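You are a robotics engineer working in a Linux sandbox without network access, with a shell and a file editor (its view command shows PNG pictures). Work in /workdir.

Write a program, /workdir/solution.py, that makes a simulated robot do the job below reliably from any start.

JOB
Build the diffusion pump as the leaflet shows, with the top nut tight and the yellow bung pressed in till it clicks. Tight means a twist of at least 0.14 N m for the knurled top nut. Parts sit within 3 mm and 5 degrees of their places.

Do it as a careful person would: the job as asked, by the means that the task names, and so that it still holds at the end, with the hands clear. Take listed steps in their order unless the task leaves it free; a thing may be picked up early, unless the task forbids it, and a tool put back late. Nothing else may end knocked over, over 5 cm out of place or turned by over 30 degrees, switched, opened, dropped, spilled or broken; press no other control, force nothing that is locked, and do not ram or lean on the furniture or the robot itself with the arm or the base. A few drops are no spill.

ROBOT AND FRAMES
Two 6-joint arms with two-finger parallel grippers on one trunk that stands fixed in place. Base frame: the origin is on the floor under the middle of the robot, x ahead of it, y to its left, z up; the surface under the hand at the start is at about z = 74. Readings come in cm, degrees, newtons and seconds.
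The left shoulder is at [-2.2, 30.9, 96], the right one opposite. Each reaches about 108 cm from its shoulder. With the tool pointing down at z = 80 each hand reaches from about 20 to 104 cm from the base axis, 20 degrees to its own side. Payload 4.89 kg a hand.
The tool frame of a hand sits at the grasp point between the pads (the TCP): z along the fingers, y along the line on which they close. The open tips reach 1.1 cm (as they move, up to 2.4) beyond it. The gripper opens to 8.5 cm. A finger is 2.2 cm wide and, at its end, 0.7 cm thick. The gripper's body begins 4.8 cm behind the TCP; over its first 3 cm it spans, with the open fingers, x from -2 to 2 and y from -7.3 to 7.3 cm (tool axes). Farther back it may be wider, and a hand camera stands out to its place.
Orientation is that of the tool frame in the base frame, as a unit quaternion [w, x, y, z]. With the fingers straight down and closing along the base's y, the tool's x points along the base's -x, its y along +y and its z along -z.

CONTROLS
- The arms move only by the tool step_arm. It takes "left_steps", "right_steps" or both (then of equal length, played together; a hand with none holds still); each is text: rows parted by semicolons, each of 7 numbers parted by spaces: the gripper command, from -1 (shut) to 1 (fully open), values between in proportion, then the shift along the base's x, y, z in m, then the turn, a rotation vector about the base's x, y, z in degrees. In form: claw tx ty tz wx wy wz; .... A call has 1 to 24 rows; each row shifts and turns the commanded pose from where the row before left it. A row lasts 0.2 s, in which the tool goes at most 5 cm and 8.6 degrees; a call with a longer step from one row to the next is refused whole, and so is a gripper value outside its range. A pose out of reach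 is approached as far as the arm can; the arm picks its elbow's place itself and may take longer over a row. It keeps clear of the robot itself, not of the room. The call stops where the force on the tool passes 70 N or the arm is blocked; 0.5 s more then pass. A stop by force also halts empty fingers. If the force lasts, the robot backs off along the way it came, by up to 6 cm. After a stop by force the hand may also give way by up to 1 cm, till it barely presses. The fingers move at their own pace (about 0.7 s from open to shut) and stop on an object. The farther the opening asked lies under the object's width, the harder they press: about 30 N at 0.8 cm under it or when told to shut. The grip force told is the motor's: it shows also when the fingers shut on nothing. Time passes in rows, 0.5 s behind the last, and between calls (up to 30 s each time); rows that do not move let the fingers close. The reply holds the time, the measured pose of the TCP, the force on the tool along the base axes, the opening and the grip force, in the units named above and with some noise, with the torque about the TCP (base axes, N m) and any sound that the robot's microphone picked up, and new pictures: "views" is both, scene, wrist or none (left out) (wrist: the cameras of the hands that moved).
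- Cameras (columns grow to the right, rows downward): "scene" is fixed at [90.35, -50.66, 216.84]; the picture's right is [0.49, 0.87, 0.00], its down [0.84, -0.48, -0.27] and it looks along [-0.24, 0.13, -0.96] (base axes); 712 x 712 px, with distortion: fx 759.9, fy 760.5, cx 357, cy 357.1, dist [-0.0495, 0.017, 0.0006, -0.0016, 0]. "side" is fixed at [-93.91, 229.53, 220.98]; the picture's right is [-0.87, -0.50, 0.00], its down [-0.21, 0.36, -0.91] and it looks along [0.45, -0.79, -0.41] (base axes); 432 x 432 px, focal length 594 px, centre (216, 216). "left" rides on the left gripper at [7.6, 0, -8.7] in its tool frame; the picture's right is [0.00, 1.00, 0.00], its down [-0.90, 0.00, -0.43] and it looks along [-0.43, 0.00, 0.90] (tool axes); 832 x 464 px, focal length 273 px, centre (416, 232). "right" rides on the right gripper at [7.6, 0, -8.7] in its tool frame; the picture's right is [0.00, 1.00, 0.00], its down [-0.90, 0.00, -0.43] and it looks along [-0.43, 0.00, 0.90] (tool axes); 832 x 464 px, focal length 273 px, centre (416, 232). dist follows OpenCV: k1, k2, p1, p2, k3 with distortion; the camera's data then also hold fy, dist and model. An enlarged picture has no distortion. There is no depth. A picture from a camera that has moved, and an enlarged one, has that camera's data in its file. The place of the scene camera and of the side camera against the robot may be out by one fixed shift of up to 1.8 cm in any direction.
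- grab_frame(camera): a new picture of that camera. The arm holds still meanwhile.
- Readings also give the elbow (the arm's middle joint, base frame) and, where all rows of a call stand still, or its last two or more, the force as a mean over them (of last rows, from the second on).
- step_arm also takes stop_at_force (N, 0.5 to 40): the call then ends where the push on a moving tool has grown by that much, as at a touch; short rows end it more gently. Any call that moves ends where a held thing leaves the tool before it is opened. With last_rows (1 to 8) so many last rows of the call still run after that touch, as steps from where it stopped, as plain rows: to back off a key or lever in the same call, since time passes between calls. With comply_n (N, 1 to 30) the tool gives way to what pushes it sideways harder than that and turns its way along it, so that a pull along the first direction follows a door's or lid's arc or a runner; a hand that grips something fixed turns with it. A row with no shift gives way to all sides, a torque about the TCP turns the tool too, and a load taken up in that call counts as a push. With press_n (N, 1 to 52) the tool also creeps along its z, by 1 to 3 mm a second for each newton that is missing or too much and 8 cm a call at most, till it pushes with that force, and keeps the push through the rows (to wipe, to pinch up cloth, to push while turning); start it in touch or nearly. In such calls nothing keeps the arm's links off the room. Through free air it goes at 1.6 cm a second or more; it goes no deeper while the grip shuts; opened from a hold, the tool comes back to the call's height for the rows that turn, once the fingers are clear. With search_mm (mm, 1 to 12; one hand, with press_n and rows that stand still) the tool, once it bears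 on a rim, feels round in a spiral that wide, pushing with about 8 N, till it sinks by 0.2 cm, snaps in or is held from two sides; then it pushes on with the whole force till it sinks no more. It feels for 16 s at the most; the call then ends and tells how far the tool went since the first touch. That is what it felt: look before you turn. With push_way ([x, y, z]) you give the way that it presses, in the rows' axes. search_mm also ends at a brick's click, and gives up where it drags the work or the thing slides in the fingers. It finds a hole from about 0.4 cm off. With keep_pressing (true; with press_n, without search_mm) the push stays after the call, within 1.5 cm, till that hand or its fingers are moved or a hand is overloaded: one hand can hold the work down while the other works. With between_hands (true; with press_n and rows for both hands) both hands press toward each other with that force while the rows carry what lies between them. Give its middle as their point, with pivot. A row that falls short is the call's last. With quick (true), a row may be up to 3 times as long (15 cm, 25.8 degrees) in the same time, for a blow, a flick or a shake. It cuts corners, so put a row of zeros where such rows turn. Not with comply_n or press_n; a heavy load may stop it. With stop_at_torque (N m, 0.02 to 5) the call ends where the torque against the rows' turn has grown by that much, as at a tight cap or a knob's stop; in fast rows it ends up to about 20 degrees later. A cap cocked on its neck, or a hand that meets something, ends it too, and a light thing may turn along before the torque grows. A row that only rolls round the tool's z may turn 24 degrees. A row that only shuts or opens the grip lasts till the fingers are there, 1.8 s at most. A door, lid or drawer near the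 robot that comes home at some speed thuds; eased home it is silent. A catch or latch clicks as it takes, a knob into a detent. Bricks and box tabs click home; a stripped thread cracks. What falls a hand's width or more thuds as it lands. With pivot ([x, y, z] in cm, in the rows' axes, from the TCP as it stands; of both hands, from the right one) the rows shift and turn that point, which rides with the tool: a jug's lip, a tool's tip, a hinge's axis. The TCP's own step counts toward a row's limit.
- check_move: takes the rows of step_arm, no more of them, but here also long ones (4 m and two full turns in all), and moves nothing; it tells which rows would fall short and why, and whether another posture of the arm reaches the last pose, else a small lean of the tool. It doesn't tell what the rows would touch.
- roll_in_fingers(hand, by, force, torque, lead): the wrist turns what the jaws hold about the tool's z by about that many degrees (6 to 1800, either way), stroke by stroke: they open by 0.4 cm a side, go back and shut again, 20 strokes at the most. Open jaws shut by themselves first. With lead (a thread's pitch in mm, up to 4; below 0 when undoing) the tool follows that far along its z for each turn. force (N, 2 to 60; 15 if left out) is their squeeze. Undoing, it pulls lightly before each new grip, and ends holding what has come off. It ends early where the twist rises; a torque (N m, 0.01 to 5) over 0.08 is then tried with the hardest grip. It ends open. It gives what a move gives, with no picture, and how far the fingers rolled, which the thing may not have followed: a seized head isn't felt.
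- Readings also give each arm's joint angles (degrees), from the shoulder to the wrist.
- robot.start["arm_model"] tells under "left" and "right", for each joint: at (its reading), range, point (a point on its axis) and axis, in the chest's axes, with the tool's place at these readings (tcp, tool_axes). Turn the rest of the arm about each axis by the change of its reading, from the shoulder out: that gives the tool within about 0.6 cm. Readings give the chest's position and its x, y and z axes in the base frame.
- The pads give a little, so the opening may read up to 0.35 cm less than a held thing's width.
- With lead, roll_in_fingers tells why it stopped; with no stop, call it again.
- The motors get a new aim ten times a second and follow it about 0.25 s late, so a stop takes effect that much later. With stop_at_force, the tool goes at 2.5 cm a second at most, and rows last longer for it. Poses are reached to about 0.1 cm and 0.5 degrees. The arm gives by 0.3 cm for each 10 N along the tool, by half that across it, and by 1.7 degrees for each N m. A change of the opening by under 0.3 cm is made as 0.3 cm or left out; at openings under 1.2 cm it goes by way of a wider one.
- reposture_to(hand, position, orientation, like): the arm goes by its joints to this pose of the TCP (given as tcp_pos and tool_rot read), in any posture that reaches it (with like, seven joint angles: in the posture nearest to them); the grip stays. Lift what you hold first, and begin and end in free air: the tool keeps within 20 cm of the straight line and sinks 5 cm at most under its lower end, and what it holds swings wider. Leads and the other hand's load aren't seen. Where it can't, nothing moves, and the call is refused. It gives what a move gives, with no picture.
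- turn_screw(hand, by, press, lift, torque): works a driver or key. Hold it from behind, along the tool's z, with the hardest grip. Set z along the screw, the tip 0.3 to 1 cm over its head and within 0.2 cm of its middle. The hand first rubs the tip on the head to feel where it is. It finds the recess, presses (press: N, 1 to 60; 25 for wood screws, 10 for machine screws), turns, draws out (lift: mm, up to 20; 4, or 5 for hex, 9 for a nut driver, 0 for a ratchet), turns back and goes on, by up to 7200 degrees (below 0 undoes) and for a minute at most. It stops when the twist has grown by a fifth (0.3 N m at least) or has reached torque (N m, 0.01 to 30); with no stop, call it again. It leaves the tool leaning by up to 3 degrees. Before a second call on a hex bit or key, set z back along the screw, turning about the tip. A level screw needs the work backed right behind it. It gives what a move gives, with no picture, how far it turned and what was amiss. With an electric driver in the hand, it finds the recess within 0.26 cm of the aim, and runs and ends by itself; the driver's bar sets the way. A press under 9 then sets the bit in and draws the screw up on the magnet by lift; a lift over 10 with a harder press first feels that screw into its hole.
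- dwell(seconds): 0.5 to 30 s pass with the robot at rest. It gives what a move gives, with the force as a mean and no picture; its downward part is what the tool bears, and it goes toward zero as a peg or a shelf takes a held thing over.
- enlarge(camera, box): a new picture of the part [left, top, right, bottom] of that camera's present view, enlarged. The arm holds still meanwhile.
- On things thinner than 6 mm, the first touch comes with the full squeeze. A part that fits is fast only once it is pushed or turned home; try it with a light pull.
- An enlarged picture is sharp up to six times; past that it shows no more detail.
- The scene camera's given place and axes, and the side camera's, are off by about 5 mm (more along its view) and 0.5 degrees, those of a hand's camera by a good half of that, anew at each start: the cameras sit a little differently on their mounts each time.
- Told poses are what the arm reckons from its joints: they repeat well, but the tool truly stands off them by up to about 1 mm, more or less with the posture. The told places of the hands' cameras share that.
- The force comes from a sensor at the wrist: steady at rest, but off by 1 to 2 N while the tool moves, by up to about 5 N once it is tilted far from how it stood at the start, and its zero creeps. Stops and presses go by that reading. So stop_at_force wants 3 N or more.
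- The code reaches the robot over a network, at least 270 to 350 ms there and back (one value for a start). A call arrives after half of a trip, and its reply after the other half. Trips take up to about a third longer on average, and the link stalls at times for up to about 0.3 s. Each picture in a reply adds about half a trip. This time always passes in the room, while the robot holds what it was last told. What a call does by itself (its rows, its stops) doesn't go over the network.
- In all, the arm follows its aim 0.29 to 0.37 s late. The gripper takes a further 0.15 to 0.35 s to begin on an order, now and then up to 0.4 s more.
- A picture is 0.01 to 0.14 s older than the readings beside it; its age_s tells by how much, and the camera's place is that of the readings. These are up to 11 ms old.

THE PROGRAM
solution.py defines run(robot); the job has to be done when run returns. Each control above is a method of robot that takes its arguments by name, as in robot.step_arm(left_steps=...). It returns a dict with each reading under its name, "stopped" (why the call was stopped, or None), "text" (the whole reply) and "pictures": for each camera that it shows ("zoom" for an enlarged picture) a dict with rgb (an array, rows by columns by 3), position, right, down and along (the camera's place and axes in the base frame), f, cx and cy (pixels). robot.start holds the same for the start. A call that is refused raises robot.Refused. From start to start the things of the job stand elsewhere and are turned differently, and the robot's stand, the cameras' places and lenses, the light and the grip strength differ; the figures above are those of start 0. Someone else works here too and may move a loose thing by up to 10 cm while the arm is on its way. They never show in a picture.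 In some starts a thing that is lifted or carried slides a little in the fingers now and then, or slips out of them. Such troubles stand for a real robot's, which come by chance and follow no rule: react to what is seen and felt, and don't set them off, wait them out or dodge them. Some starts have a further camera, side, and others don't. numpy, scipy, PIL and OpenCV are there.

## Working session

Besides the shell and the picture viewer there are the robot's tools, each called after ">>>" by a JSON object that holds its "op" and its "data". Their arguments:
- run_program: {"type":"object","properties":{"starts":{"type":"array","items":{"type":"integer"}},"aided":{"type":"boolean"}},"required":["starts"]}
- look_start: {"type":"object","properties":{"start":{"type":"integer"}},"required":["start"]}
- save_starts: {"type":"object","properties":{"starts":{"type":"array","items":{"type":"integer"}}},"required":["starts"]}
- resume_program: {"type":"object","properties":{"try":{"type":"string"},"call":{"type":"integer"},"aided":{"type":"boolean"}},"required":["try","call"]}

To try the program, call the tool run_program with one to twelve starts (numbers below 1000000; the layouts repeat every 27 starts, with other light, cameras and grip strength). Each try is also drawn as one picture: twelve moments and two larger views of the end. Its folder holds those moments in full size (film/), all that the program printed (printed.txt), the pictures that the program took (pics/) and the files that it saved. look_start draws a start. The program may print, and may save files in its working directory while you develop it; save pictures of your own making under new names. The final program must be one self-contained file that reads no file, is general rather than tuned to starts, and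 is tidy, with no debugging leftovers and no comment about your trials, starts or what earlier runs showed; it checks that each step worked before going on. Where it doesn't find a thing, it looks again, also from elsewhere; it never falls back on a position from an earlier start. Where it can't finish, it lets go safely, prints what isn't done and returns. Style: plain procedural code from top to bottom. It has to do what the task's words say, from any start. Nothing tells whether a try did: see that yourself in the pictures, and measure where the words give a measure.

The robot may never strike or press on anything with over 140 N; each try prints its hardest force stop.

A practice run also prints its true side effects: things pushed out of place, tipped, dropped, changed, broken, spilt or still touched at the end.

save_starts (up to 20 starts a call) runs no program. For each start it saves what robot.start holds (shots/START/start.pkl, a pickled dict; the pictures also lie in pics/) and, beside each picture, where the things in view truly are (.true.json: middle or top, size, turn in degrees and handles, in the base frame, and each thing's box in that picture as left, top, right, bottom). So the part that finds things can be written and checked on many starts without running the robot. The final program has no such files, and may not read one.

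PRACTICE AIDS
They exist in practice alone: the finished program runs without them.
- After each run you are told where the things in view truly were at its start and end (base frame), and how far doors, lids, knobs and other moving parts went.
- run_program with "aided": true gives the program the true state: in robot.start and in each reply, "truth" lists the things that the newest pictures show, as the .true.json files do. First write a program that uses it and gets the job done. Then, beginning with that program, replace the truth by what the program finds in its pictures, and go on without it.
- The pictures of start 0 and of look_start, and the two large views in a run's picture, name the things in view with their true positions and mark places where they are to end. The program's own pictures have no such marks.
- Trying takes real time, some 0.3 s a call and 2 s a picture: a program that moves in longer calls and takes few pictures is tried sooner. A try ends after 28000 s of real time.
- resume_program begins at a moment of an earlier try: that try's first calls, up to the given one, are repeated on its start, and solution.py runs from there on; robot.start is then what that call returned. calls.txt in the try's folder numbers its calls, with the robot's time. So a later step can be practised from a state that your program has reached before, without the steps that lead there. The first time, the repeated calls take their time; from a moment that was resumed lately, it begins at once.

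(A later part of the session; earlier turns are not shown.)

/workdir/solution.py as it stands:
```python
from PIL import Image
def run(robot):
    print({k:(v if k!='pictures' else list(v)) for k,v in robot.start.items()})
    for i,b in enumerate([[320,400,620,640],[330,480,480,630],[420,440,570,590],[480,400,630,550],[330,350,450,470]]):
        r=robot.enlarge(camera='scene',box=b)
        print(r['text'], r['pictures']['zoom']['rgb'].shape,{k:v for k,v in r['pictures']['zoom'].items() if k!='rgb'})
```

View /workdir/runs/002_start0/pics/001_zoom.png

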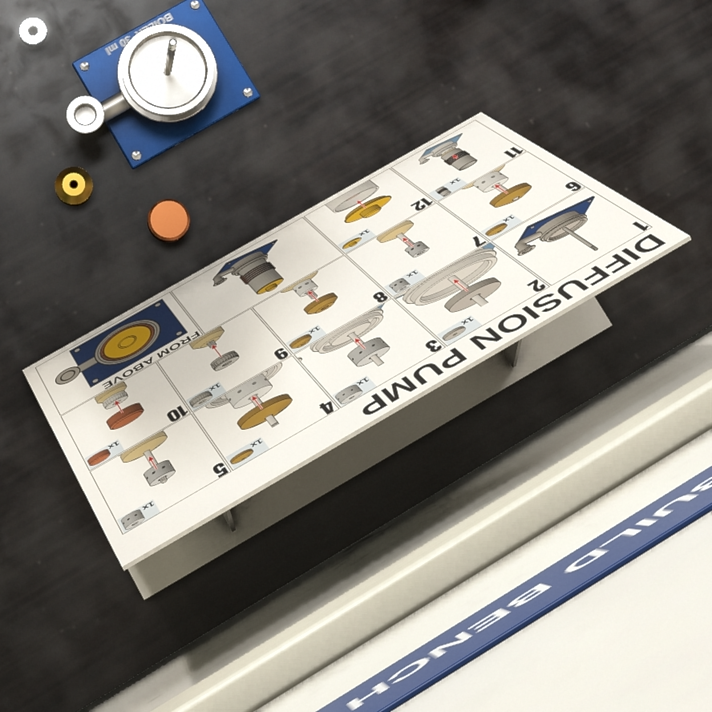

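View /workdir/runs/002_start0/pics/005_zoom.png

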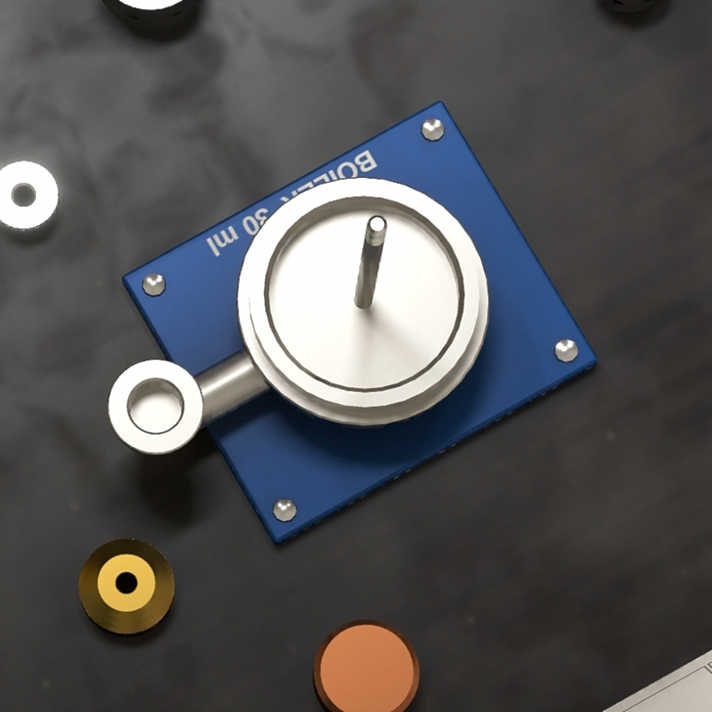

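View /workdir/runs/002_start0/film.png

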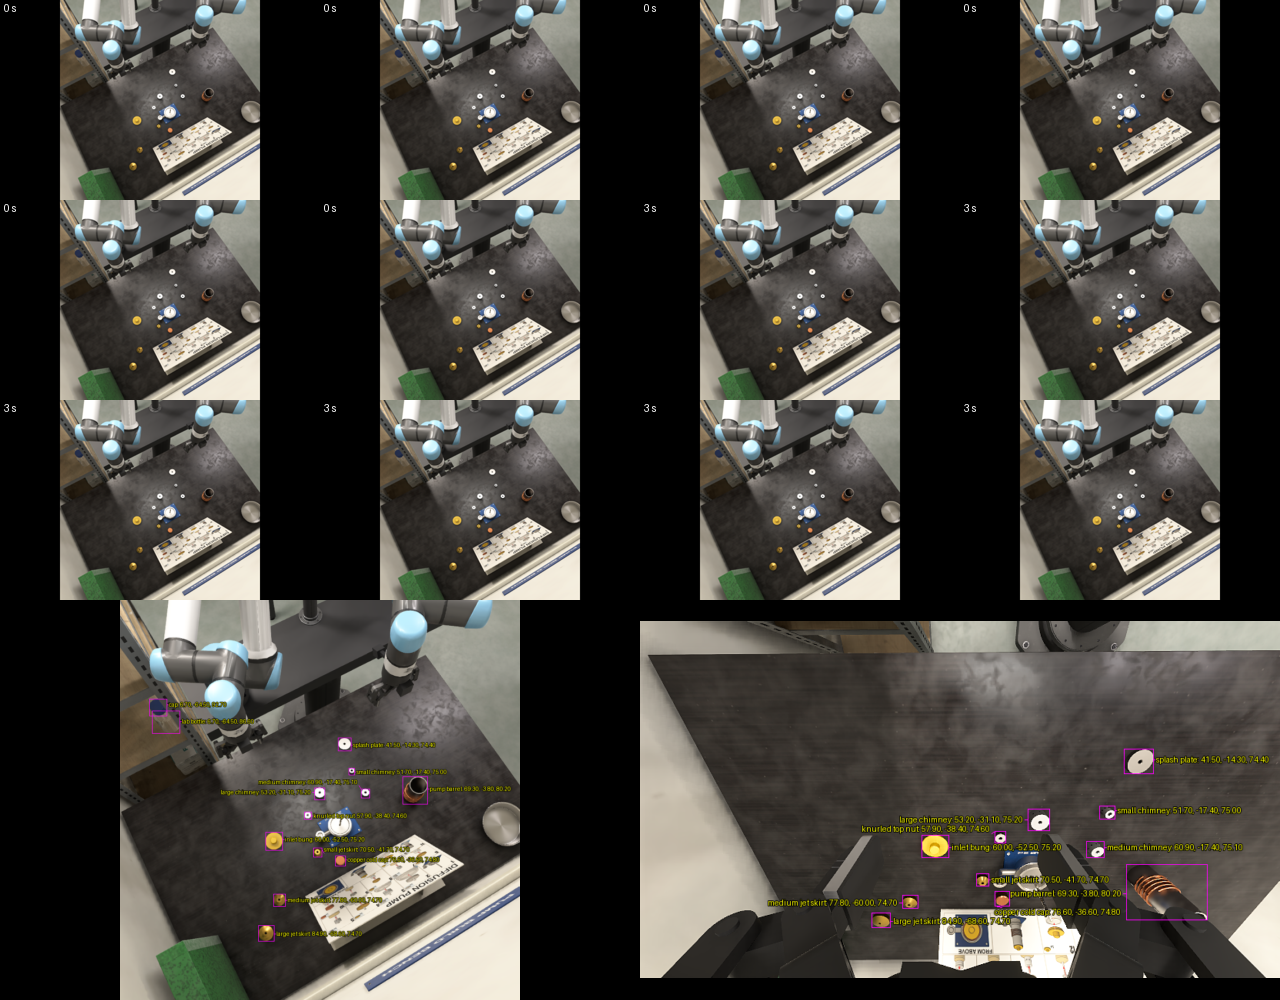

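```bash
cd /workdir; cat > mont.py <<'E'
import sys
from PIL import Image, ImageDraw
def mont(files,out,cols,w=None):
    ims=[Image.open(f).convert('RGB') for f in files]
    if w: ims=[i.resize((w,int(i.height*w/i.width)),Image.LANCZOS) for i in ims]
    W=max(i.width for i in ims);H=max(i.height for i in ims)
    rows=(len(ims)+cols-1)//cols
    M=Image.new('RGB',(W*cols,H*rows))
    for k,i in enumerate(ims):
        ImageDraw.Draw(i).text((3,3),'/'.join(files[k].split('/')[-3:]),fill=(255,0,255))
        M.paste(i,((k%cols)*W,(k//cols)*H))
    M.save(out)
if __name__=='__main__':
    mont(sys.argv[4:],sys.argv[1],int(sys.argv[2]),int(sys.argv[3]) or None)
E
mkdir -p v; python3 mont.py v/a.png 3 600 shots/{1,2,3,4,5,6}/pics/000_scene.png;python3 mont.py v/b.png 3 600 shots/{7,8,9,10,11,12}/pics/000_scene.png
python3 - <<'E'
import pickle,json
for s in range(14):
    d=pickle.load(open(f'shots/{s}/start.pkl','rb'))
    print(s,d['left_tcp_pos'],d['right_tcp_pos'],d['chest position'],d['pictures']['scene']['position'],d['pictures']['scene']['f'],d['pictures']['scene']['rgb'].shape,d['pictures']['left']['f'],d['pictures']['left']['rgb'].shape,list(d['pictures']))
    t=json.load(open(f'shots/{s}/pics/000_scene.true.json'))['things']
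    print('   ',[(x['name'],x['centre'],x['size']) for x in t])
E
```

```text
0 [47.14, -5.01, 110.27] [38.37, -46.97, 104.04] [-0.01, 0.01, 95.99] [ 90.35 -50.66 216.84] 759.9 (712, 712, 3) 272.8 (464, 832, 3) ['scene', 'right', 'left', 'side']
    [('splash plate', [41.5, -14.3, 74.4], [4.4, 4.4, 0.9]), ('large chimney', [53.2, -31.1, 75.2], [3.6, 3.4, 2.4]), ('large jet skirt', [84.9, -68.6, 74.7], [4.7, 4.7, 1.5]), ('medium chimney', [60.9, -17.4, 75.1], [2.6, 2.5, 2.2]), ('medium jet skirt', [77.8, -60.0, 74.7], [3.8, 3.8, 1.5]), ('small chimney', [51.7, -17.4, 75.0], [1.8, 1.7, 2.0]), ('small jet skirt', [70.5, -41.7, 74.7], [3.0, 3.0, 1.5]), ('copper cold cap', [76.6, -36.6, 74.8], [3.3, 3.3, 1.6]), ('pump barrel', [69.3, -3.8, 80.2], [6.6, 6.6, 12.4]), ('knurled top nut', [57.9, -38.4, 74.6], [2.2, 2.1, 1.2]), ('inlet bung', [60.0, -52.5, 75.2], [5.8, 5.8, 2.4]), ('cap', [6.7, -64.5, 92.7], [4.7, 4.7, 2.6]), ('lab bottle', [6.7, -64.5, 86.6], [7.0, 7.0, 13.6])]
1 [47.34, -3.25, 113.64] [42.58, -41.85, 109.79] [-0.02, 0.01, 96.0] [ 40.65 221.54 118.97] 892.2 (712, 712, 3) 272.8 (464, 832, 3) ['scene', 'right', 'left', 'side']
    [('splash plate', [77.9, -2.3, 74.4], [4.4, 4.4, 0.9]), ('large chimney', [50.8, -27.1, 75.2], [3.6, 3.4, 2.4]), ('large jet skirt', [63.7, -45.9, 74.7], [4.7, 4.7, 1.5]), ('medium chimney', [68.3, -6.7, 75.1], [2.6, 2.5, 2.2]), ('medium jet skirt', [79.7, -48.8, 74.7], [3.8, 3.8, 1.5]), ('small chimney', [62.6, -2.9, 75.0], [1.8, 1.7, 2.0]), ('small jet skirt', [65.5, -54.1, 74.7], [3.0, 3.0, 1.5]), ('copper cold cap', [81.2, -69.4, 74.8], [3.3, 3.3, 1.6]), ('pump barrel', [67.5, -17.6, 80.2], [6.6, 6.6, 12.4]), ('knurled top nut', [52.9, -45.1, 74.6], [2.2, 2.1, 1.2]), ('inlet bung', [80.7, -37.6, 75.2], [5.8, 5.8, 2.4])]
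2 [46.64, -8.51, 104.51] [49.57, -57.16, 105.72] [-0.01, -0.01, 95.99] [ 83.8  194.94 126.5 ] 892.2 (712, 712, 3) 272.8 (464, 832, 3) ['scene', 'right', 'left', 'side']
    [('splash plate', [73.4, -40.9, 74.4], [4.4, 4.4, 0.9]), ('large chimney', [57.1, -19.4, 75.2], [3.6, 3.4, 2.4]), ('large jet skirt', [64.1, -47.2, 74.7], [4.7, 4.7, 1.5]), ('medium chimney', [55.5, -27.7, 75.1], [2.6, 2.5, 2.2]), ('medium jet skirt', [63.6, -73.2, 74.7], [3.8, 3.8, 1.5]), ('small chimney', [67.2, 5.1, 75.0], [1.8, 1.7, 2.0]), ('small jet skirt', [76.6, -28.3, 74.7], [3.0, 3.0, 1.5]), ('copper cold cap', [87.4, -57.6, 74.8], [3.3, 3.3, 1.6]), ('pump barrel', [50.5, -1.2, 80.2], [6.6, 6.6, 12.4]), ('knurled top nut', [49.8, -30.3, 74.6], [2.2, 2.1, 1.2]), ('inlet bung', [57.3, -57.3, 75.2], [5.8, 5.8, 2.4])]
3 [55.45, -8.0, 106.22] [31.7, -46.24, 110.02] [0.02, 0.0, 95.99] [  1.91  -1.82 151.39] 317.8 (712, 712, 3) 272.8 (464, 832, 3) ['scene', 'right', 'left', 'side']
    [('splash plate', [76.6, 8.9, 74.4], [4.4, 4.4, 0.9]), ('large chimney', [80.1, -13.9, 75.2], [3.6, 3.4, 2.4]), ('large jet skirt', [85.2, -35.9, 74.7], [4.7, 4.7, 1.5]), ('medium chimney', [66.9, -19.5, 75.1], [2.6, 2.5, 2.2]), ('medium jet skirt', [72.6, -59.0, 74.7], [3.8, 3.8, 1.5]), ('small chimney', [69.4, -7.2, 75.0], [1.8, 1.7, 2.0]), ('small jet skirt', [71.6, -66.5, 74.7], [3.0, 3.0, 1.5]), ('copper cold cap', [86.8, -69.8, 74.8], [3.3, 3.3, 1.6]), ('pump barrel', [65.2, -39.9, 80.2], [6.6, 6.6, 12.4]), ('knurled top nut', [86.4, -43.3, 74.6], [2.2, 2.1, 1.2]), ('inlet bung', [63.3, -55.5, 75.2], [5.8, 5.8, 2.4]), ('cap', [16.7, -64.5, 92.7], [4.7, 4.7, 2.6]), ('lab bottle', [16.7, -64.5, 86.6], [7.0, 7.0, 13.6])]
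4 [46.64, -8.62, 103.96] [49.65, -53.27, 110.39] [-0.01, -0.02, 95.99] [ 97.16 178.2  134.15] 892.2 (712, 712, 3) 272.8 (464, 832, 3) ['scene', 'right', 'left', 'side']
    [('splash plate', [73.9, -11.5, 74.4], [4.4, 4.4, 0.9]), ('large chimney', [80.3, 0.6, 75.2], [3.6, 3.4, 2.4]), ('large jet skirt', [76.3, -59.5, 74.7], [4.7, 4.7, 1.5]), ('medium chimney', [57.7, -37.4, 75.1], [2.6, 2.5, 2.2]), ('medium jet skirt', [79.0, -72.2, 74.7], [3.8, 3.8, 1.5]), ('small chimney', [64.8, -17.2, 75.0], [1.8, 1.7, 2.0]), ('small jet skirt', [66.9, -47.6, 74.7], [3.0, 3.0, 1.5]), ('copper cold cap', [78.6, -44.7, 74.8], [3.3, 3.3, 1.6]), ('pump barrel', [56.6, -5.2, 80.2], [6.6, 6.6, 12.4]), ('knurled top nut', [60.2, -57.0, 74.6], [2.2, 2.1, 1.2]), ('inlet bung', [64.6, -39.2, 75.2], [5.8, 5.8, 2.4]), ('cap', [11.7, -64.5, 92.7], [4.7, 4.7, 2.6])]
5 [46.89, -7.05, 104.87] [44.51, -53.1, 108.88] [0.02, -0.0, 96.01] [ 88.49 -34.54 225.29] 892.2 (712, 712, 3) 272.8 (464, 832, 3) ['scene', 'right', 'left', 'side']
    [('splash plate', [59.7, -9.1, 74.4], [4.4, 4.4, 0.9]), ('large chimney', [76.8, -17.2, 75.2], [3.6, 3.4, 2.4]), ('large jet skirt', [66.9, -21.5, 74.7], [4.7, 4.7, 1.5]), ('medium chimney', [53.5, -28.0, 75.1], [2.6, 2.5, 2.2]), ('medium jet skirt', [80.9, -57.4, 74.7], [3.8, 3.8, 1.5]), ('small chimney', [83.2, -16.9, 75.0], [1.8, 1.7, 2.0]), ('small jet skirt', [60.5, -43.4, 74.7], [3.0, 3.0, 1.5]), ('copper cold cap', [81.0, -70.6, 74.8], [3.3, 3.3, 1.6]), ('pump barrel', [79.8, -28.8, 80.2], [6.6, 6.6, 12.4]), ('knurled top nut', [73.8, -56.6, 74.6], [2.2, 2.1, 1.2]), ('inlet bung', [81.8, -44.4, 75.2], [5.8, 5.8, 2.4]), ('cap', [11.7, -69.5, 92.7], [4.7, 4.7, 2.6]), ('lab bottle', [11.7, -69.5, 86.6], [7.0, 7.0, 13.6])]
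6 [55.84, -4.92, 106.56] [48.75, -53.12, 106.78] [0.0, -0.0, 96.0] [ 40.17 228.88 119.54] 892.2 (712, 712, 3) 272.8 (464, 832, 3) ['scene', 'right', 'left', 'side']
    [('splash plate', [48.2, -15.7, 74.4], [4.4, 4.4, 0.9]), ('large chimney', [61.3, 5.4, 75.2], [3.6, 3.4, 2.4]), ('large jet skirt', [46.0, -54.2, 74.7], [4.7, 4.7, 1.5]), ('medium chimney', [73.3, -42.1, 75.1], [2.6, 2.5, 2.2]), ('medium jet skirt', [76.0, -53.1, 74.7], [3.8, 3.8, 1.5]), ('small chimney', [56.8, -43.2, 75.0], [1.8, 1.7, 2.0]), ('small jet skirt', [92.4, -54.8, 74.7], [3.0, 3.0, 1.5]), ('copper cold cap', [68.3, -42.9, 74.8], [3.3, 3.3, 1.6]), ('pump barrel', [55.0, -24.6, 80.2], [6.6, 6.6, 12.4]), ('knurled top nut', [80.8, -58.9, 74.6], [2.2, 2.1, 1.2]), ('inlet bung', [63.8, -54.0, 75.2], [5.8, 5.8, 2.4])]
7 [47.35, -2.93, 114.77] [34.06, -44.58, 114.48] [-0.01, -0.02, 95.98] [100.49 197.14 118.23] 892.2 (712, 712, 3) 272.8 (464, 832, 3) ['scene', 'right', 'left', 'side']
    [('splash plate', [63.3, -13.5, 74.4], [4.4, 4.4, 0.9]), ('large chimney', [87.2, -31.3, 75.2], [3.6, 3.4, 2.4]), ('large jet skirt', [100.3, -62.7, 74.7], [4.7, 4.7, 1.5]), ('medium chimney', [79.8, -17.5, 75.1], [2.6, 2.5, 2.2]), ('medium jet skirt', [59.8, -60.1, 74.7], [3.8, 3.8, 1.5]), ('small chimney', [75.3, 0.2, 75.0], [1.8, 1.7, 2.0]), ('small jet skirt', [84.8, -51.7, 74.7], [3.0, 3.0, 1.5]), ('copper cold cap', [73.1, -48.8, 74.8], [3.3, 3.3, 1.6]), ('pump barrel', [63.1, 5.0, 80.2], [6.6, 6.6, 12.4]), ('knurled top nut', [78.8, -54.2, 74.6], [2.2, 2.1, 1.2]), ('inlet bung', [71.4, -18.7, 75.2], [5.8, 5.8, 2.4]), ('cap', [16.7, -64.5, 92.7], [4.7, 4.7, 2.6]), ('lab bottle', [16.7, -64.5, 86.6], [7.0, 7.0, 13.6])]
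8 [55.99, 2.39, 108.68] [41.05, -38.14, 113.28] [0.01, -0.01, 96.01] [101.23 -75.71 206.23] 718.8 (712, 712, 3) 272.8 (464, 832, 3) ['scene', 'right', 'left', 'side']
    [('splash plate', [89.0, 6.2, 74.4], [4.4, 4.4, 0.9]), ('large chimney', [67.1, 1.1, 75.2], [3.6, 3.4, 2.4]), ('large jet skirt', [75.5, -42.9, 74.7], [4.7, 4.7, 1.5]), ('medium chimney', [80.5, -5.2, 75.1], [2.6, 2.5, 2.2]), ('medium jet skirt', [74.9, -70.8, 74.7], [3.8, 3.8, 1.5]), ('small chimney', [93.7, -19.0, 75.0], [1.8, 1.7, 2.0]), ('small jet skirt', [75.5, -17.9, 74.7], [3.0, 3.0, 1.5]), ('copper cold cap', [89.3, -52.0, 74.8], [3.3, 3.3, 1.6]), ('pump barrel', [82.8, -16.8, 80.2], [6.6, 6.6, 12.4]), ('knurled top nut', [104.2, -56.4, 74.6], [2.2, 2.1, 1.2]), ('inlet bung', [93.9, -69.2, 75.2], [5.8, 5.8, 2.4]), ('cap', [26.7, -64.5, 92.7], [4.7, 4.7, 2.6]), ('lab bottle', [26.7, -64.5, 86.6], [7.0, 7.0, 13.6])]
9 [55.63, -7.09, 108.68] [43.16, -60.98, 114.88] [0.02, 0.01, 96.02] [ 68.83 241.91 131.23] 892.2 (712, 712, 3) 272.8 (464, 832, 3) ['scene', 'right', 'left', 'side']
    [('splash plate', [76.7, -30.4, 74.4], [4.4, 4.4, 0.9]), ('large chimney', [49.5, 2.7, 75.2], [3.6, 3.4, 2.4]), ('large jet skirt', [68.1, -68.3, 74.7], [4.7, 4.7, 1.5]), ('medium chimney', [73.0, 6.9, 75.1], [2.6, 2.5, 2.2]), ('medium jet skirt', [64.9, -44.0, 74.7], [3.8, 3.8, 1.5]), ('small chimney', [77.1, -5.2, 75.0], [1.8, 1.7, 2.0]), ('small jet skirt', [75.8, -37.3, 74.7], [3.0, 3.0, 1.5]), ('copper cold cap', [59.8, -60.3, 74.8], [3.3, 3.3, 1.6]), ('pump barrel', [58.7, -17.1, 80.2], [6.6, 6.6, 12.4]), ('knurled top nut', [75.1, -46.4, 74.6], [2.2, 2.1, 1.2]), ('inlet bung', [50.7, -46.1, 75.2], [5.8, 5.8, 2.4])]
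10 [47.28, -3.36, 112.75] [40.86, -38.38, 111.31] [-0.01, 0.01, 96.0] [-87.56 224.38 155.74] 892.2 (712, 712, 3) 272.8 (464, 832, 3) ['scene', 'right', 'left', 'side']
    [('splash plate', [60.0, -9.6, 74.4], [4.4, 4.4, 0.9]), ('large chimney', [85.0, -1.4, 75.2], [3.6, 3.4, 2.4]), ('large jet skirt', [79.5, -73.2, 74.7], [4.7, 4.7, 1.5]), ('medium chimney', [84.9, -12.4, 75.1], [2.6, 2.5, 2.2]), ('medium jet skirt', [61.1, -31.6, 74.7], [3.8, 3.8, 1.5]), ('small chimney', [65.3, -23.6, 75.0], [1.8, 1.7, 2.0]), ('small jet skirt', [71.4, -15.9, 74.7], [3.0, 3.0, 1.5]), ('copper cold cap', [65.0, -46.6, 74.8], [3.3, 3.3, 1.6]), ('pump barrel', [96.3, 1.6, 80.2], [6.6, 6.6, 12.4]), ('knurled top nut', [75.1, -64.8, 74.6], [2.2, 2.1, 1.2]), ('inlet bung', [97.3, -63.2, 75.2], [5.8, 5.8, 2.4]), ('cap', [16.7, -64.5, 92.7], [4.7, 4.7, 2.6]), ('lab bottle', [16.7, -64.5, 86.6], [7.0, 7.0, 13.6])]
11 [55.91, -4.32, 108.4] [47.96, -48.69, 108.19] [0.01, -0.01, 95.98] [ 78.69 -75.41 209.89] 892.2 (712, 712, 3) 272.8 (464, 832, 3) ['scene', 'right', 'left', 'side']
    [('splash plate', [59.3, -10.6, 74.4], [4.4, 4.4, 0.9]), ('large chimney', [69.5, -10.4, 75.2], [3.6, 3.4, 2.4]), ('large jet skirt', [76.6, -56.8, 74.7], [4.7, 4.7, 1.5]), ('medium chimney', [66.9, -18.2, 75.1], [2.6, 2.5, 2.2]), ('medium jet skirt', [53.9, -56.9, 74.7], [3.8, 3.8, 1.5]), ('small chimney', [55.3, -20.0, 75.0], [1.8, 1.7, 2.0]), ('small jet skirt', [72.2, -16.8, 74.7], [3.0, 3.0, 1.5]), ('copper cold cap', [53.5, -29.6, 74.8], [3.3, 3.3, 1.6]), ('pump barrel', [87.0, -1.7, 80.2], [6.6, 6.6, 12.4]), ('knurled top nut', [67.3, -66.0, 74.6], [2.2, 2.1, 1.2]), ('inlet bung', [67.5, -58.7, 75.2], [5.8, 5.8, 2.4])]
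12 [47.42, -1.07, 114.36] [51.22, -59.41, 104.78] [0.0, -0.02, 95.99] [  0.58  -2.9  149.33] 385.6 (712, 712, 3) 272.8 (464, 832, 3) ['scene', 'right', 'left', 'side']
    [('splash plate', [66.1, -14.6, 74.4], [4.4, 4.4, 0.9]), ('large chimney', [60.5, -24.0, 75.2], [3.6, 3.4, 2.4]), ('large jet skirt', [71.8, -45.8, 74.7], [4.7, 4.7, 1.5]), ('medium chimney', [56.0, -17.0, 75.1], [2.6, 2.5, 2.2]), ('medium jet skirt', [51.7, -42.9, 74.7], [3.8, 3.8, 1.5]), ('small chimney', [66.2, -41.7, 75.0], [1.8, 1.7, 2.0]), ('small jet skirt', [56.8, -31.1, 74.7], [3.0, 3.0, 1.5]), ('copper cold cap', [91.9, -66.3, 74.8], [3.3, 3.3, 1.6]), ('pump barrel', [76.9, 7.9, 80.2], [6.6, 6.6, 12.4]), ('knurled top nut', [56.5, -58.8, 74.6], [2.2, 2.1, 1.2]), ('inlet bung', [87.9, -53.0, 75.2], [5.8, 5.8, 2.4]), ('cap', [11.7, -64.5, 92.7], [4.7, 4.7, 2.6]), ('lab bottle', [11.7, -64.5, 86.6], [7.0, 7.0, 13.6])]
13 [47.07, -5.78, 113.72] [46.27, -53.59, 114.47] [0.0, 0.02, 96.01] [ 76.55 200.93 117.18] 892.2 (712, 712, 3) 272.8 (464, 832, 3) ['scene', 'right', 'left', 'side']
    [('splash plate', [75.3, -19.7, 74.4], [4.4, 4.4, 0.9]), ('large chimney', [83.2, -36.8, 75.2], [3.6, 3.4, 2.4]), ('large jet skirt', [52.2, -35.6, 74.7], [4.7, 4.7, 1.5]), ('medium chimney', [91.5, -3.0, 75.1], [2.6, 2.5, 2.2]), ('medium jet skirt', [59.5, -26.6, 74.7], [3.8, 3.8, 1.5]), ('small chimney', [77.2, -27.4, 75.0], [1.8, 1.7, 2.0]), ('small jet skirt', [72.6, -47.6, 74.7], [3.0, 3.0, 1.5]), ('copper cold cap', [68.6, -74.9, 74.8], [3.3, 3.3, 1.6]), ('pump barrel', [57.6, -18.1, 80.2], [6.6, 6.6, 12.4]), ('knurled top nut', [76.4, -55.6, 74.6], [2.2, 2.1, 1.2]), ('inlet bung', [51.5, -57.5, 75.2], [5.8, 5.8, 2.4]), ('cap', [11.7, -69.5, 92.7], [4.7, 4.7, 2.6])]
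```

View /workdir/v/a.png

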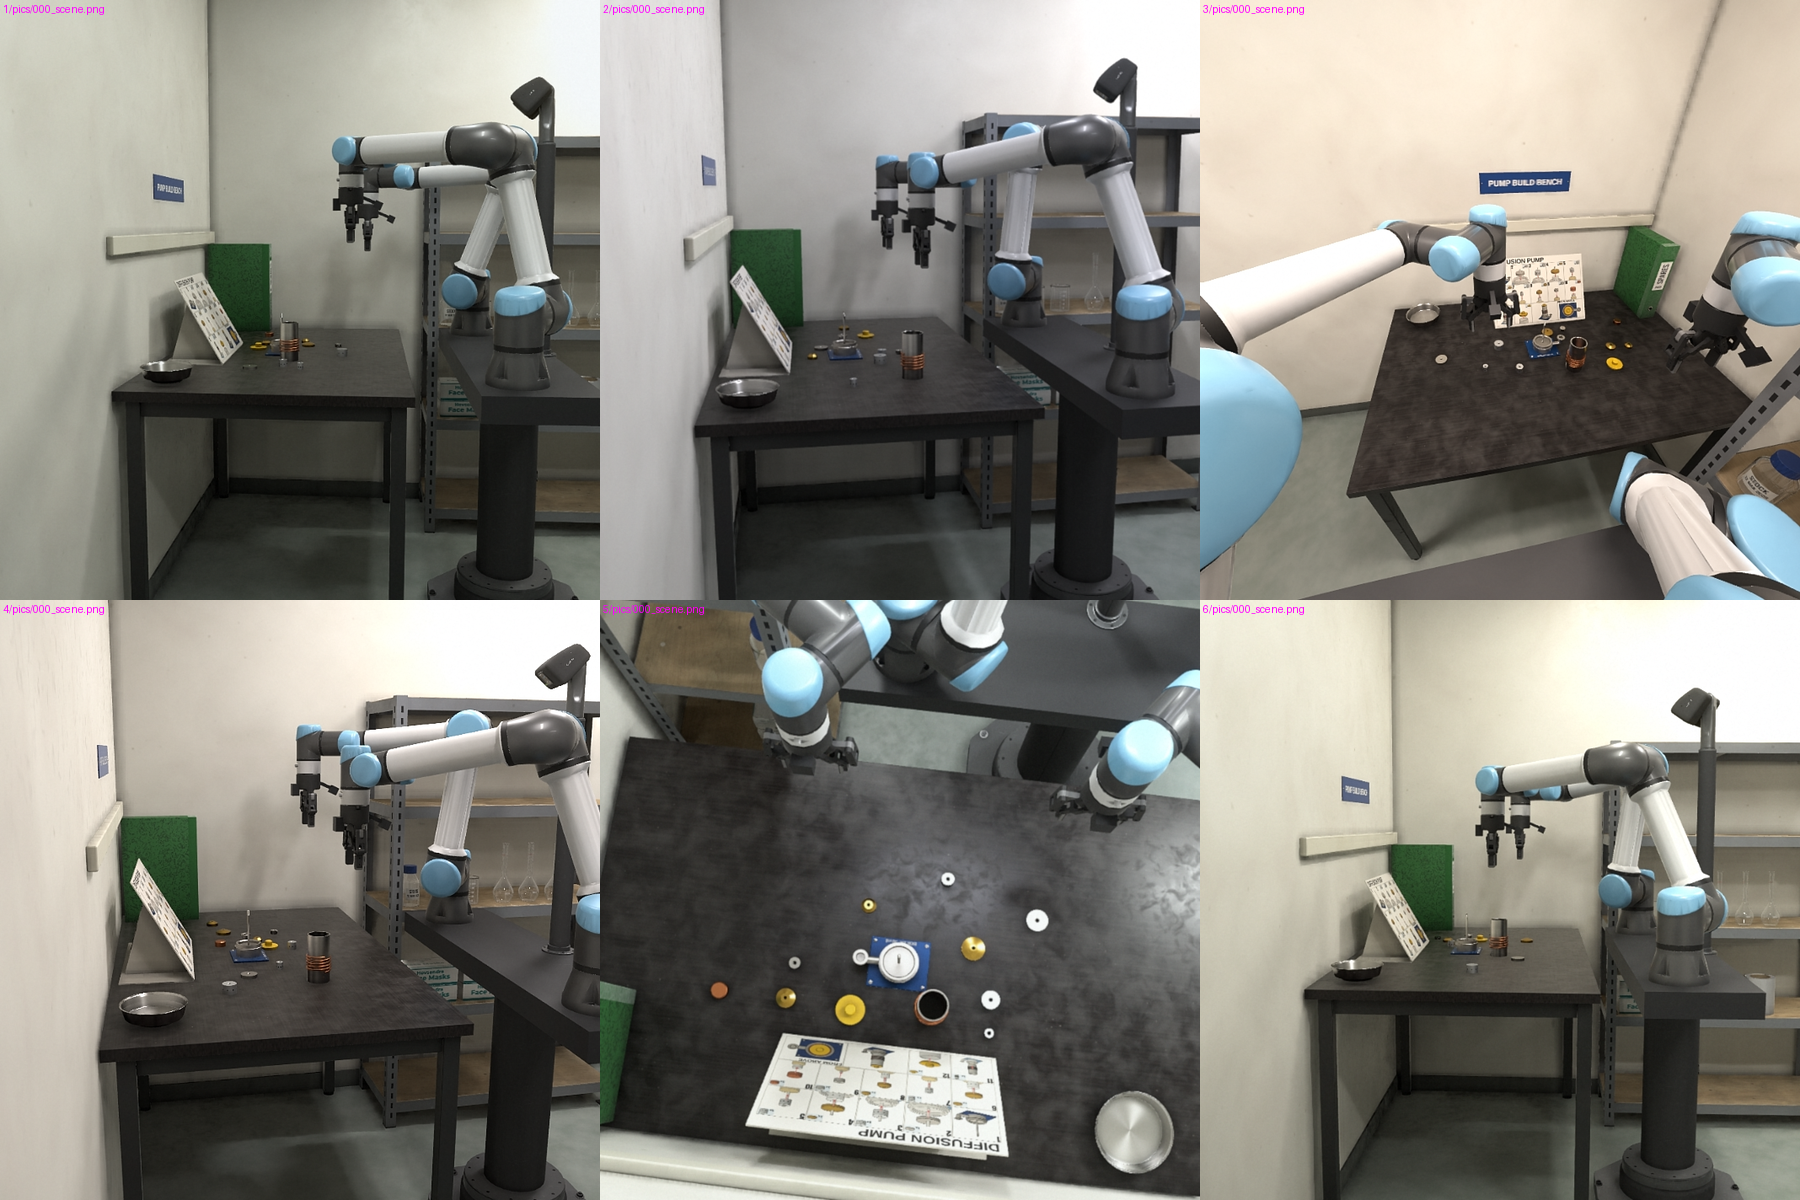

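View /workdir/v/b.png

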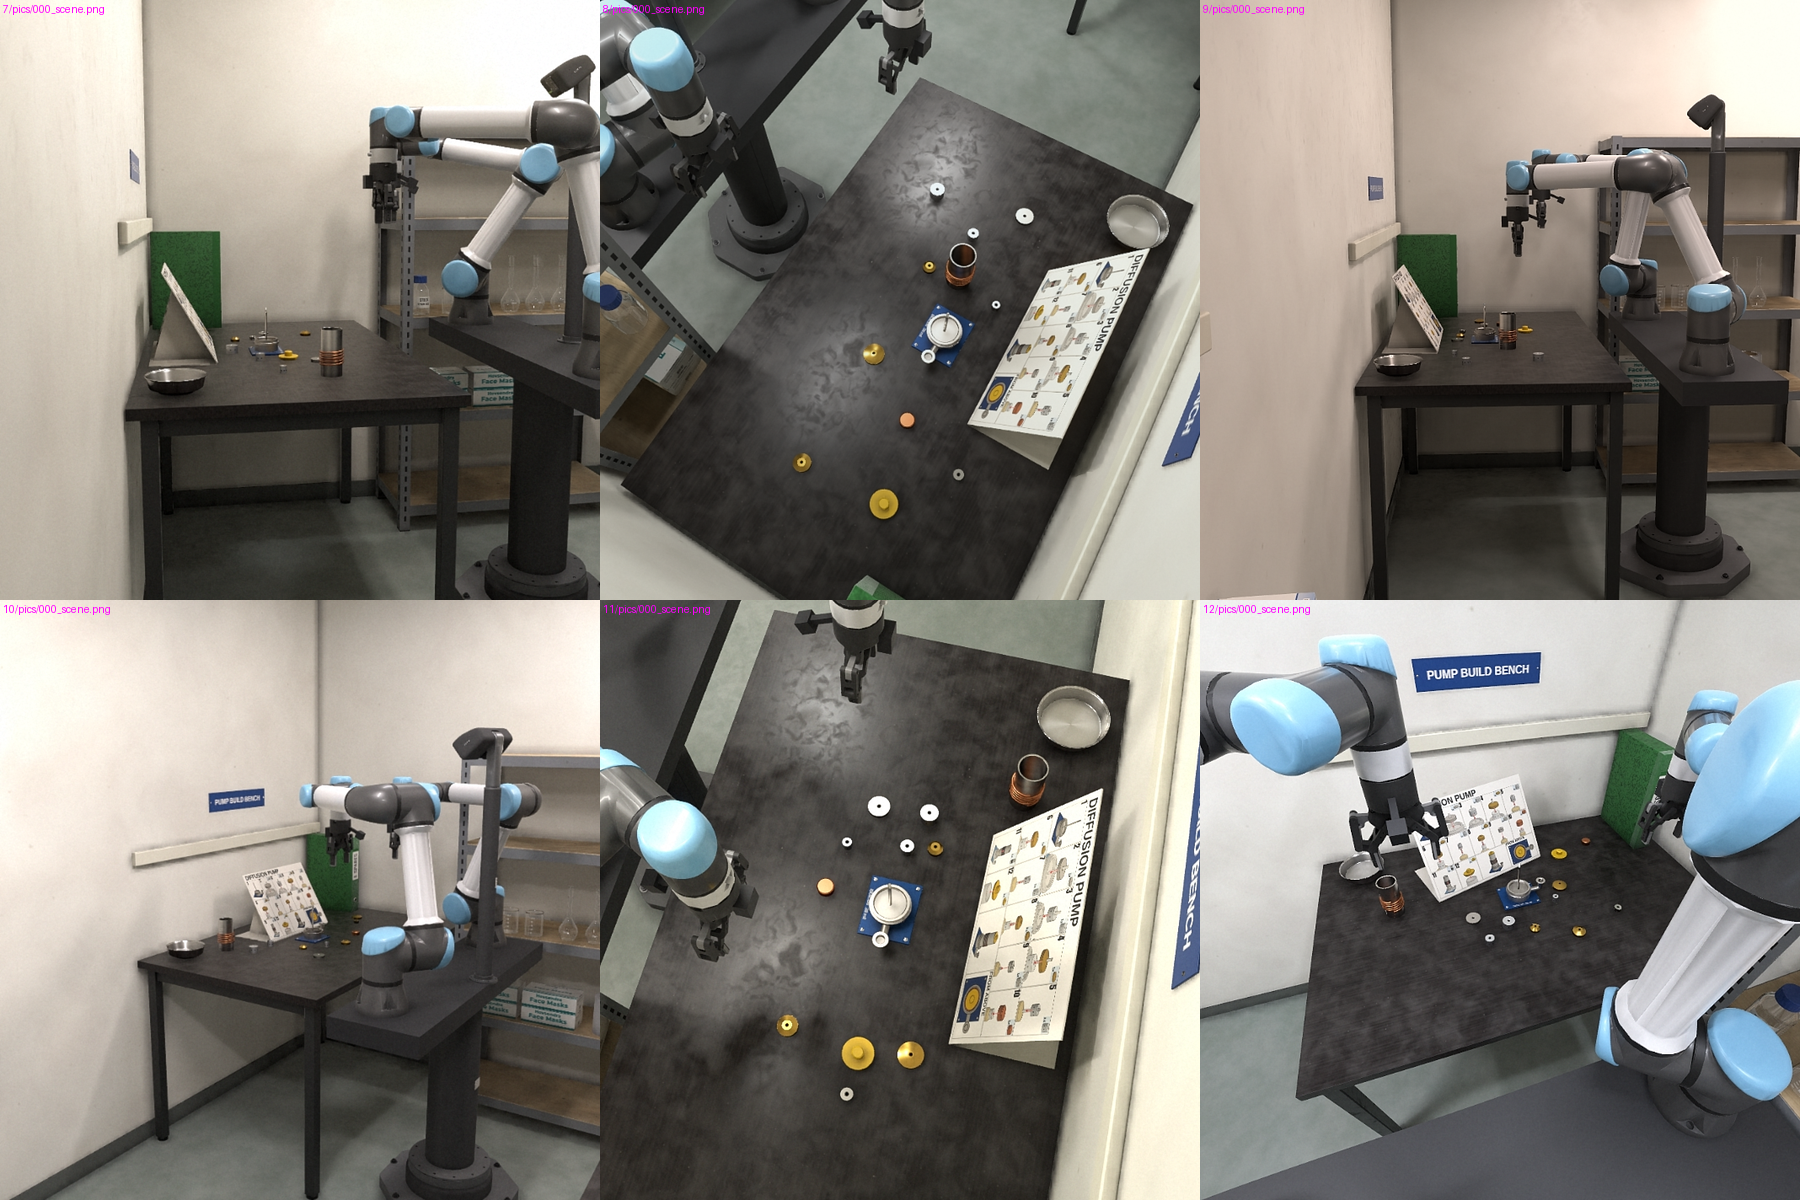

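```bash
cd /workdir; cat > lib0.py <<'E'
import numpy as np, cv2, pickle
from scipy.spatial.transform import Rotation as Rot
S={}
DOWN=np.array([[-1.,0,0],[0,1,0],[0,0,-1]])
def rz(a): return Rot.from_euler('z',a,degrees=True).as_matrix()
def ry(a): return Rot.from_euler('y',a,degrees=True).as_matrix()
def ori(yaw=0,tilt=0): return rz(yaw)@ry(-tilt)@DOWN
def note(r):
    S['r']=r; return r
def pose(h):
    r=S['r'];q=r[h+'_tool_rot']
    return np.array(r[h+'_tcp_pos']),Rot.from_quat([q[1],q[2],q[3],q[0]]).as_matrix()
def init(robot):
    S['robot']=robot;note(robot.start);S['grip']={'left':1,'right':1}
def move(h,p=None,R=None,grip=None,step=4.5,hold=0,**kw):
    p0,R0=pose(h)
    if grip is not None:S['grip'][h]=grip
    d=np.zeros(3) if p is None else np.array(p,float)-p0
    w=np.zeros(3) if R is None else Rot.from_matrix(R@R0.T).as_rotvec(degrees=True)
    n=max(1,int(np.ceil(max(np.linalg.norm(d)/step,np.linalg.norm(w)/8))))
    row='%.3f %.6f %.6f %.6f %.4f %.4f %.4f'%(S['grip'][h],*(d/n/100),*(w/n))
    rows=[row]*n+['%.3f 0 0 0 0 0 0'%S['grip'][h]]*hold
    while rows:
        r=note(S['robot'].step_arm(**{h+'_steps':';'.join(rows[:24])},**kw));rows=rows[24:]
        if r['stopped']: print('STOP',r['stopped']);break
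    return r
def camto(h,c,R,**kw):
    return move(h,np.array(c)-R@np.array([7.6,0,-8.7]),R,**kw)
def proj(pic,P):
    d=np.array(P,float)-pic['position']
    z=d@pic['along']
    return np.stack([pic['cx']+pic['f']*(d@pic['right'])/z,pic['cy']+pic['f']*(d@pic['down'])/z],-1)
def zoom(h,box):
    return S['robot'].enlarge(camera=h,box=[int(v) for v in box])['pictures']['zoom']
def grab(h):
    return S['robot'].grab_frame(camera=h)['pictures'][h]
def zoomat(h,P,w=70,pic=None):
    pic=pic or grab(h)
    u,v=proj(pic,P);hh=w*464/832
    u=np.clip(u,w,832-w);v=np.clip(v,hh,464-hh)
    return zoom(h,[u-w,v-hh,u+w,v+hh])
E
cat > t.py <<'E'
def run(robot):
    init(robot)
    r=move('left',[47,25,112]); print(r['text'])
    r=camto('right',[64,-29,101],ori(0,60),grip=1);print(r['text'])
    pic=grab('right')
    zoomat('right',[88,-29,85],240,pic)
    for y in (-17,-29,-41):
        for x,z in((90,90),(85,80)):
            zoomat('right',[x,y,z],110,pic)
    camto('right',[42,-31,92],ori(0,45))
    pic=grab('right')
    zoomat('right',[66,-31,81],150,pic)
    zoomat('right',[66,-31,86],70,pic)
    for t in robot.start['truth'][:11]:
        zoomat('right',t['centre'],70,pic)
E
cat lib0.py t.py > solution.py
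```

```text
(no output)
```

>>> {"op": "run_program", "data": {"starts": [0], "aided": true}}

```text
start 0: the program ran to its end; ended at 20 s after 25 calls; force stops 0; side effects: none; picture: runs/003_start0/film.png
truly, at the start (base frame, cm): splash plate middle [41.5, -14.3, 74.4], turned -28.0 degrees; large chimney middle [53.2, -31.1, 75.2], turned -137.0 degrees; large jet skirt middle [84.9, -68.6, 74.7], turned -70.0 degrees; medium chimney middle [60.9, -17.4, 75.1], turned 132.0 degrees; medium jet skirt middle [77.8, -60.0, 74.7], turned -1.0 degrees; small chimney middle [51.7, -17.4, 75.0], turned 76.0 degrees; small jet skirt middle [70.5, -41.7, 74.7], turned -50.0 degrees; copper cold cap middle [76.6, -36.6, 74.8], turned -46.0 degrees; pump barrel middle [69.3, -3.8, 80.2], turned -135.0 degrees; knurled top nut middle [57.9, -38.4, 74.6], turned 116.0 degrees; inlet bung middle [60.0, -52.5, 75.2], turned -130.0 degrees; cap middle [6.7, -64.5, 92.7], turned -171.0 degrees; lab bottle middle [6.7, -64.5, 86.6], turned -171.0 degrees
truly, at the end (base frame, cm): splash plate middle [41.5, -14.3, 74.4], turned -28.0 degrees; large chimney middle [53.2, -31.1, 75.2], turned -137.0 degrees; large jet skirt middle [84.9, -68.6, 74.7], turned -70.0 degrees; medium chimney middle [60.9, -17.4, 75.1], turned 132.0 degrees; medium jet skirt middle [77.8, -60.0, 74.7], turned -1.0 degrees; small chimney middle [51.7, -17.4, 75.0], turned 76.0 degrees; small jet skirt middle [70.5, -41.7, 74.7], turned -50.0 degrees; copper cold cap middle [76.6, -36.6, 74.8], turned -46.0 degrees; pump barrel middle [69.3, -3.8, 80.2], turned -135.0 degrees; knurled top nut middle [57.9, -38.4, 74.6], turned 116.0 degrees; inlet bung middle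 [60.0, -52.5, 75.2], turned -130.0 degrees; diffusion pump leaflet middle [90.9, -31.4, 87.3], turned -91.0 degrees
t: 2.4
left_tcp_pos: [46.98, 25.0, 111.98]
left_tool_rot: [0.0, 0.0, 1.0, -0.002]
left_ft_force: [0.1, 0.5, 0.1]
left_torque: [-0.07, 0.0, -0.01]
left_finger_gap: 8.51
left_finger_force: 0.0
left_joint angles: [4.9, -9.3, 0.0, 101.9, 92.6, 89.8, 4.9]
left_elbow: [-0.92, 41.89, 137.89]
right_tcp_pos: [38.35, -46.97, 104.05]
right_tool_rot: [0.0, -0.001, 1.0, 0.0]
right_ft_force: [0.0, 0.2, -0.4]
right_torque: [-0.03, 0.01, 0.0]
right_finger_gap: 8.51
right_finger_force: 0.0
right_joint angles: [-32.9, -26.4, 0.0, 124.9, 98.5, 90.0, -33.0]
right_elbow: [-9.5, -31.09, 134.09]
left joints allow a turn about the tool's z of: [180.0, -170.0]
chest position: [-0.02, 0.02, 95.99]
chest axes: [[1.0, 0.0001, 0.0], [-0.0001, 1.0, -0.0001], [0.0, 0.0001, 1.0]]
t: 5.5
left_tcp_pos: [47.0, 25.02, 111.97]
left_tool_rot: [0.0, -0.001, 1.0, 0.0]
left_ft_force: [0.2, 0.1, -0.3]
left_torque: [-0.01, 0.01, -0.01]
left_finger_gap: 8.51
left_finger_force: 0.0
left_joint angles: [5.0, -9.3, 0.0, 101.8, 92.5, 90.0, 5.0]
left_elbow: [-0.92, 41.89, 137.89]
right_tcp_pos: [75.33, -28.94, 103.2]
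right_tool_rot: [0.496, 0.002, 0.868, -0.002]
right_ft_force: [-0.5, -1.5, -1.9]
right_torque: [0.16, -0.3, 0.18]
right_finger_gap: 8.51
right_finger_force: 0.1
right_joint angles: [-0.3, 22.5, 0.0, 113.9, 196.0, 90.0, 0.0]
right_elbow: [22.3, -41.4, 135.3]
right joints allow a turn about the tool's z of: [170.0, -170.0]
chest position: [0.0, 0.01, 95.99]
chest axes: [[1.0, 0.0001, -0.0001], [-0.0001, 1.0, 0.0], [0.0001, 0.0, 1.0]]
```

```bash
cd /workdir; ls runs/003_start0/pics/*.png; P=runs/003_start0/pics; python3 mont.py v/a.png 2 0 $(ls $P/*.png | sed -n 5,12p); python3 mont.py v/b.png 3 640 $(ls $P/*.png | sed -n 13,30p)
```

```text
runs/003_start0/pics/000_left.png
runs/003_start0/pics/000_right.png
runs/003_start0/pics/000_scene.png
runs/003_start0/pics/000_side.png
runs/003_start0/pics/004_right.png
runs/003_start0/pics/005_zoom.png
runs/003_start0/pics/006_zoom.png
runs/003_start0/pics/007_zoom.png
runs/003_start0/pics/008_zoom.png
runs/003_start0/pics/009_zoom.png
runs/003_start0/pics/010_zoom.png
runs/003_start0/pics/011_zoom.png
runs/003_start0/pics/014_right.png
runs/003_start0/pics/015_zoom.png
runs/003_start0/pics/016_zoom.png
runs/003_start0/pics/017_zoom.png
runs/003_start0/pics/018_zoom.png
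runs/003_start0/pics/019_zoom.png
runs/003_start0/pics/020_zoom.png
runs/003_start0/pics/021_zoom.png
runs/003_start0/pics/022_zoom.png
runs/003_start0/pics/023_zoom.png
runs/003_start0/pics/025_zoom.png
runs/003_start0/pics/026_zoom.png
runs/003_start0/pics/027_zoom.png
runs/003_start0/pics/028_zoom.png
```

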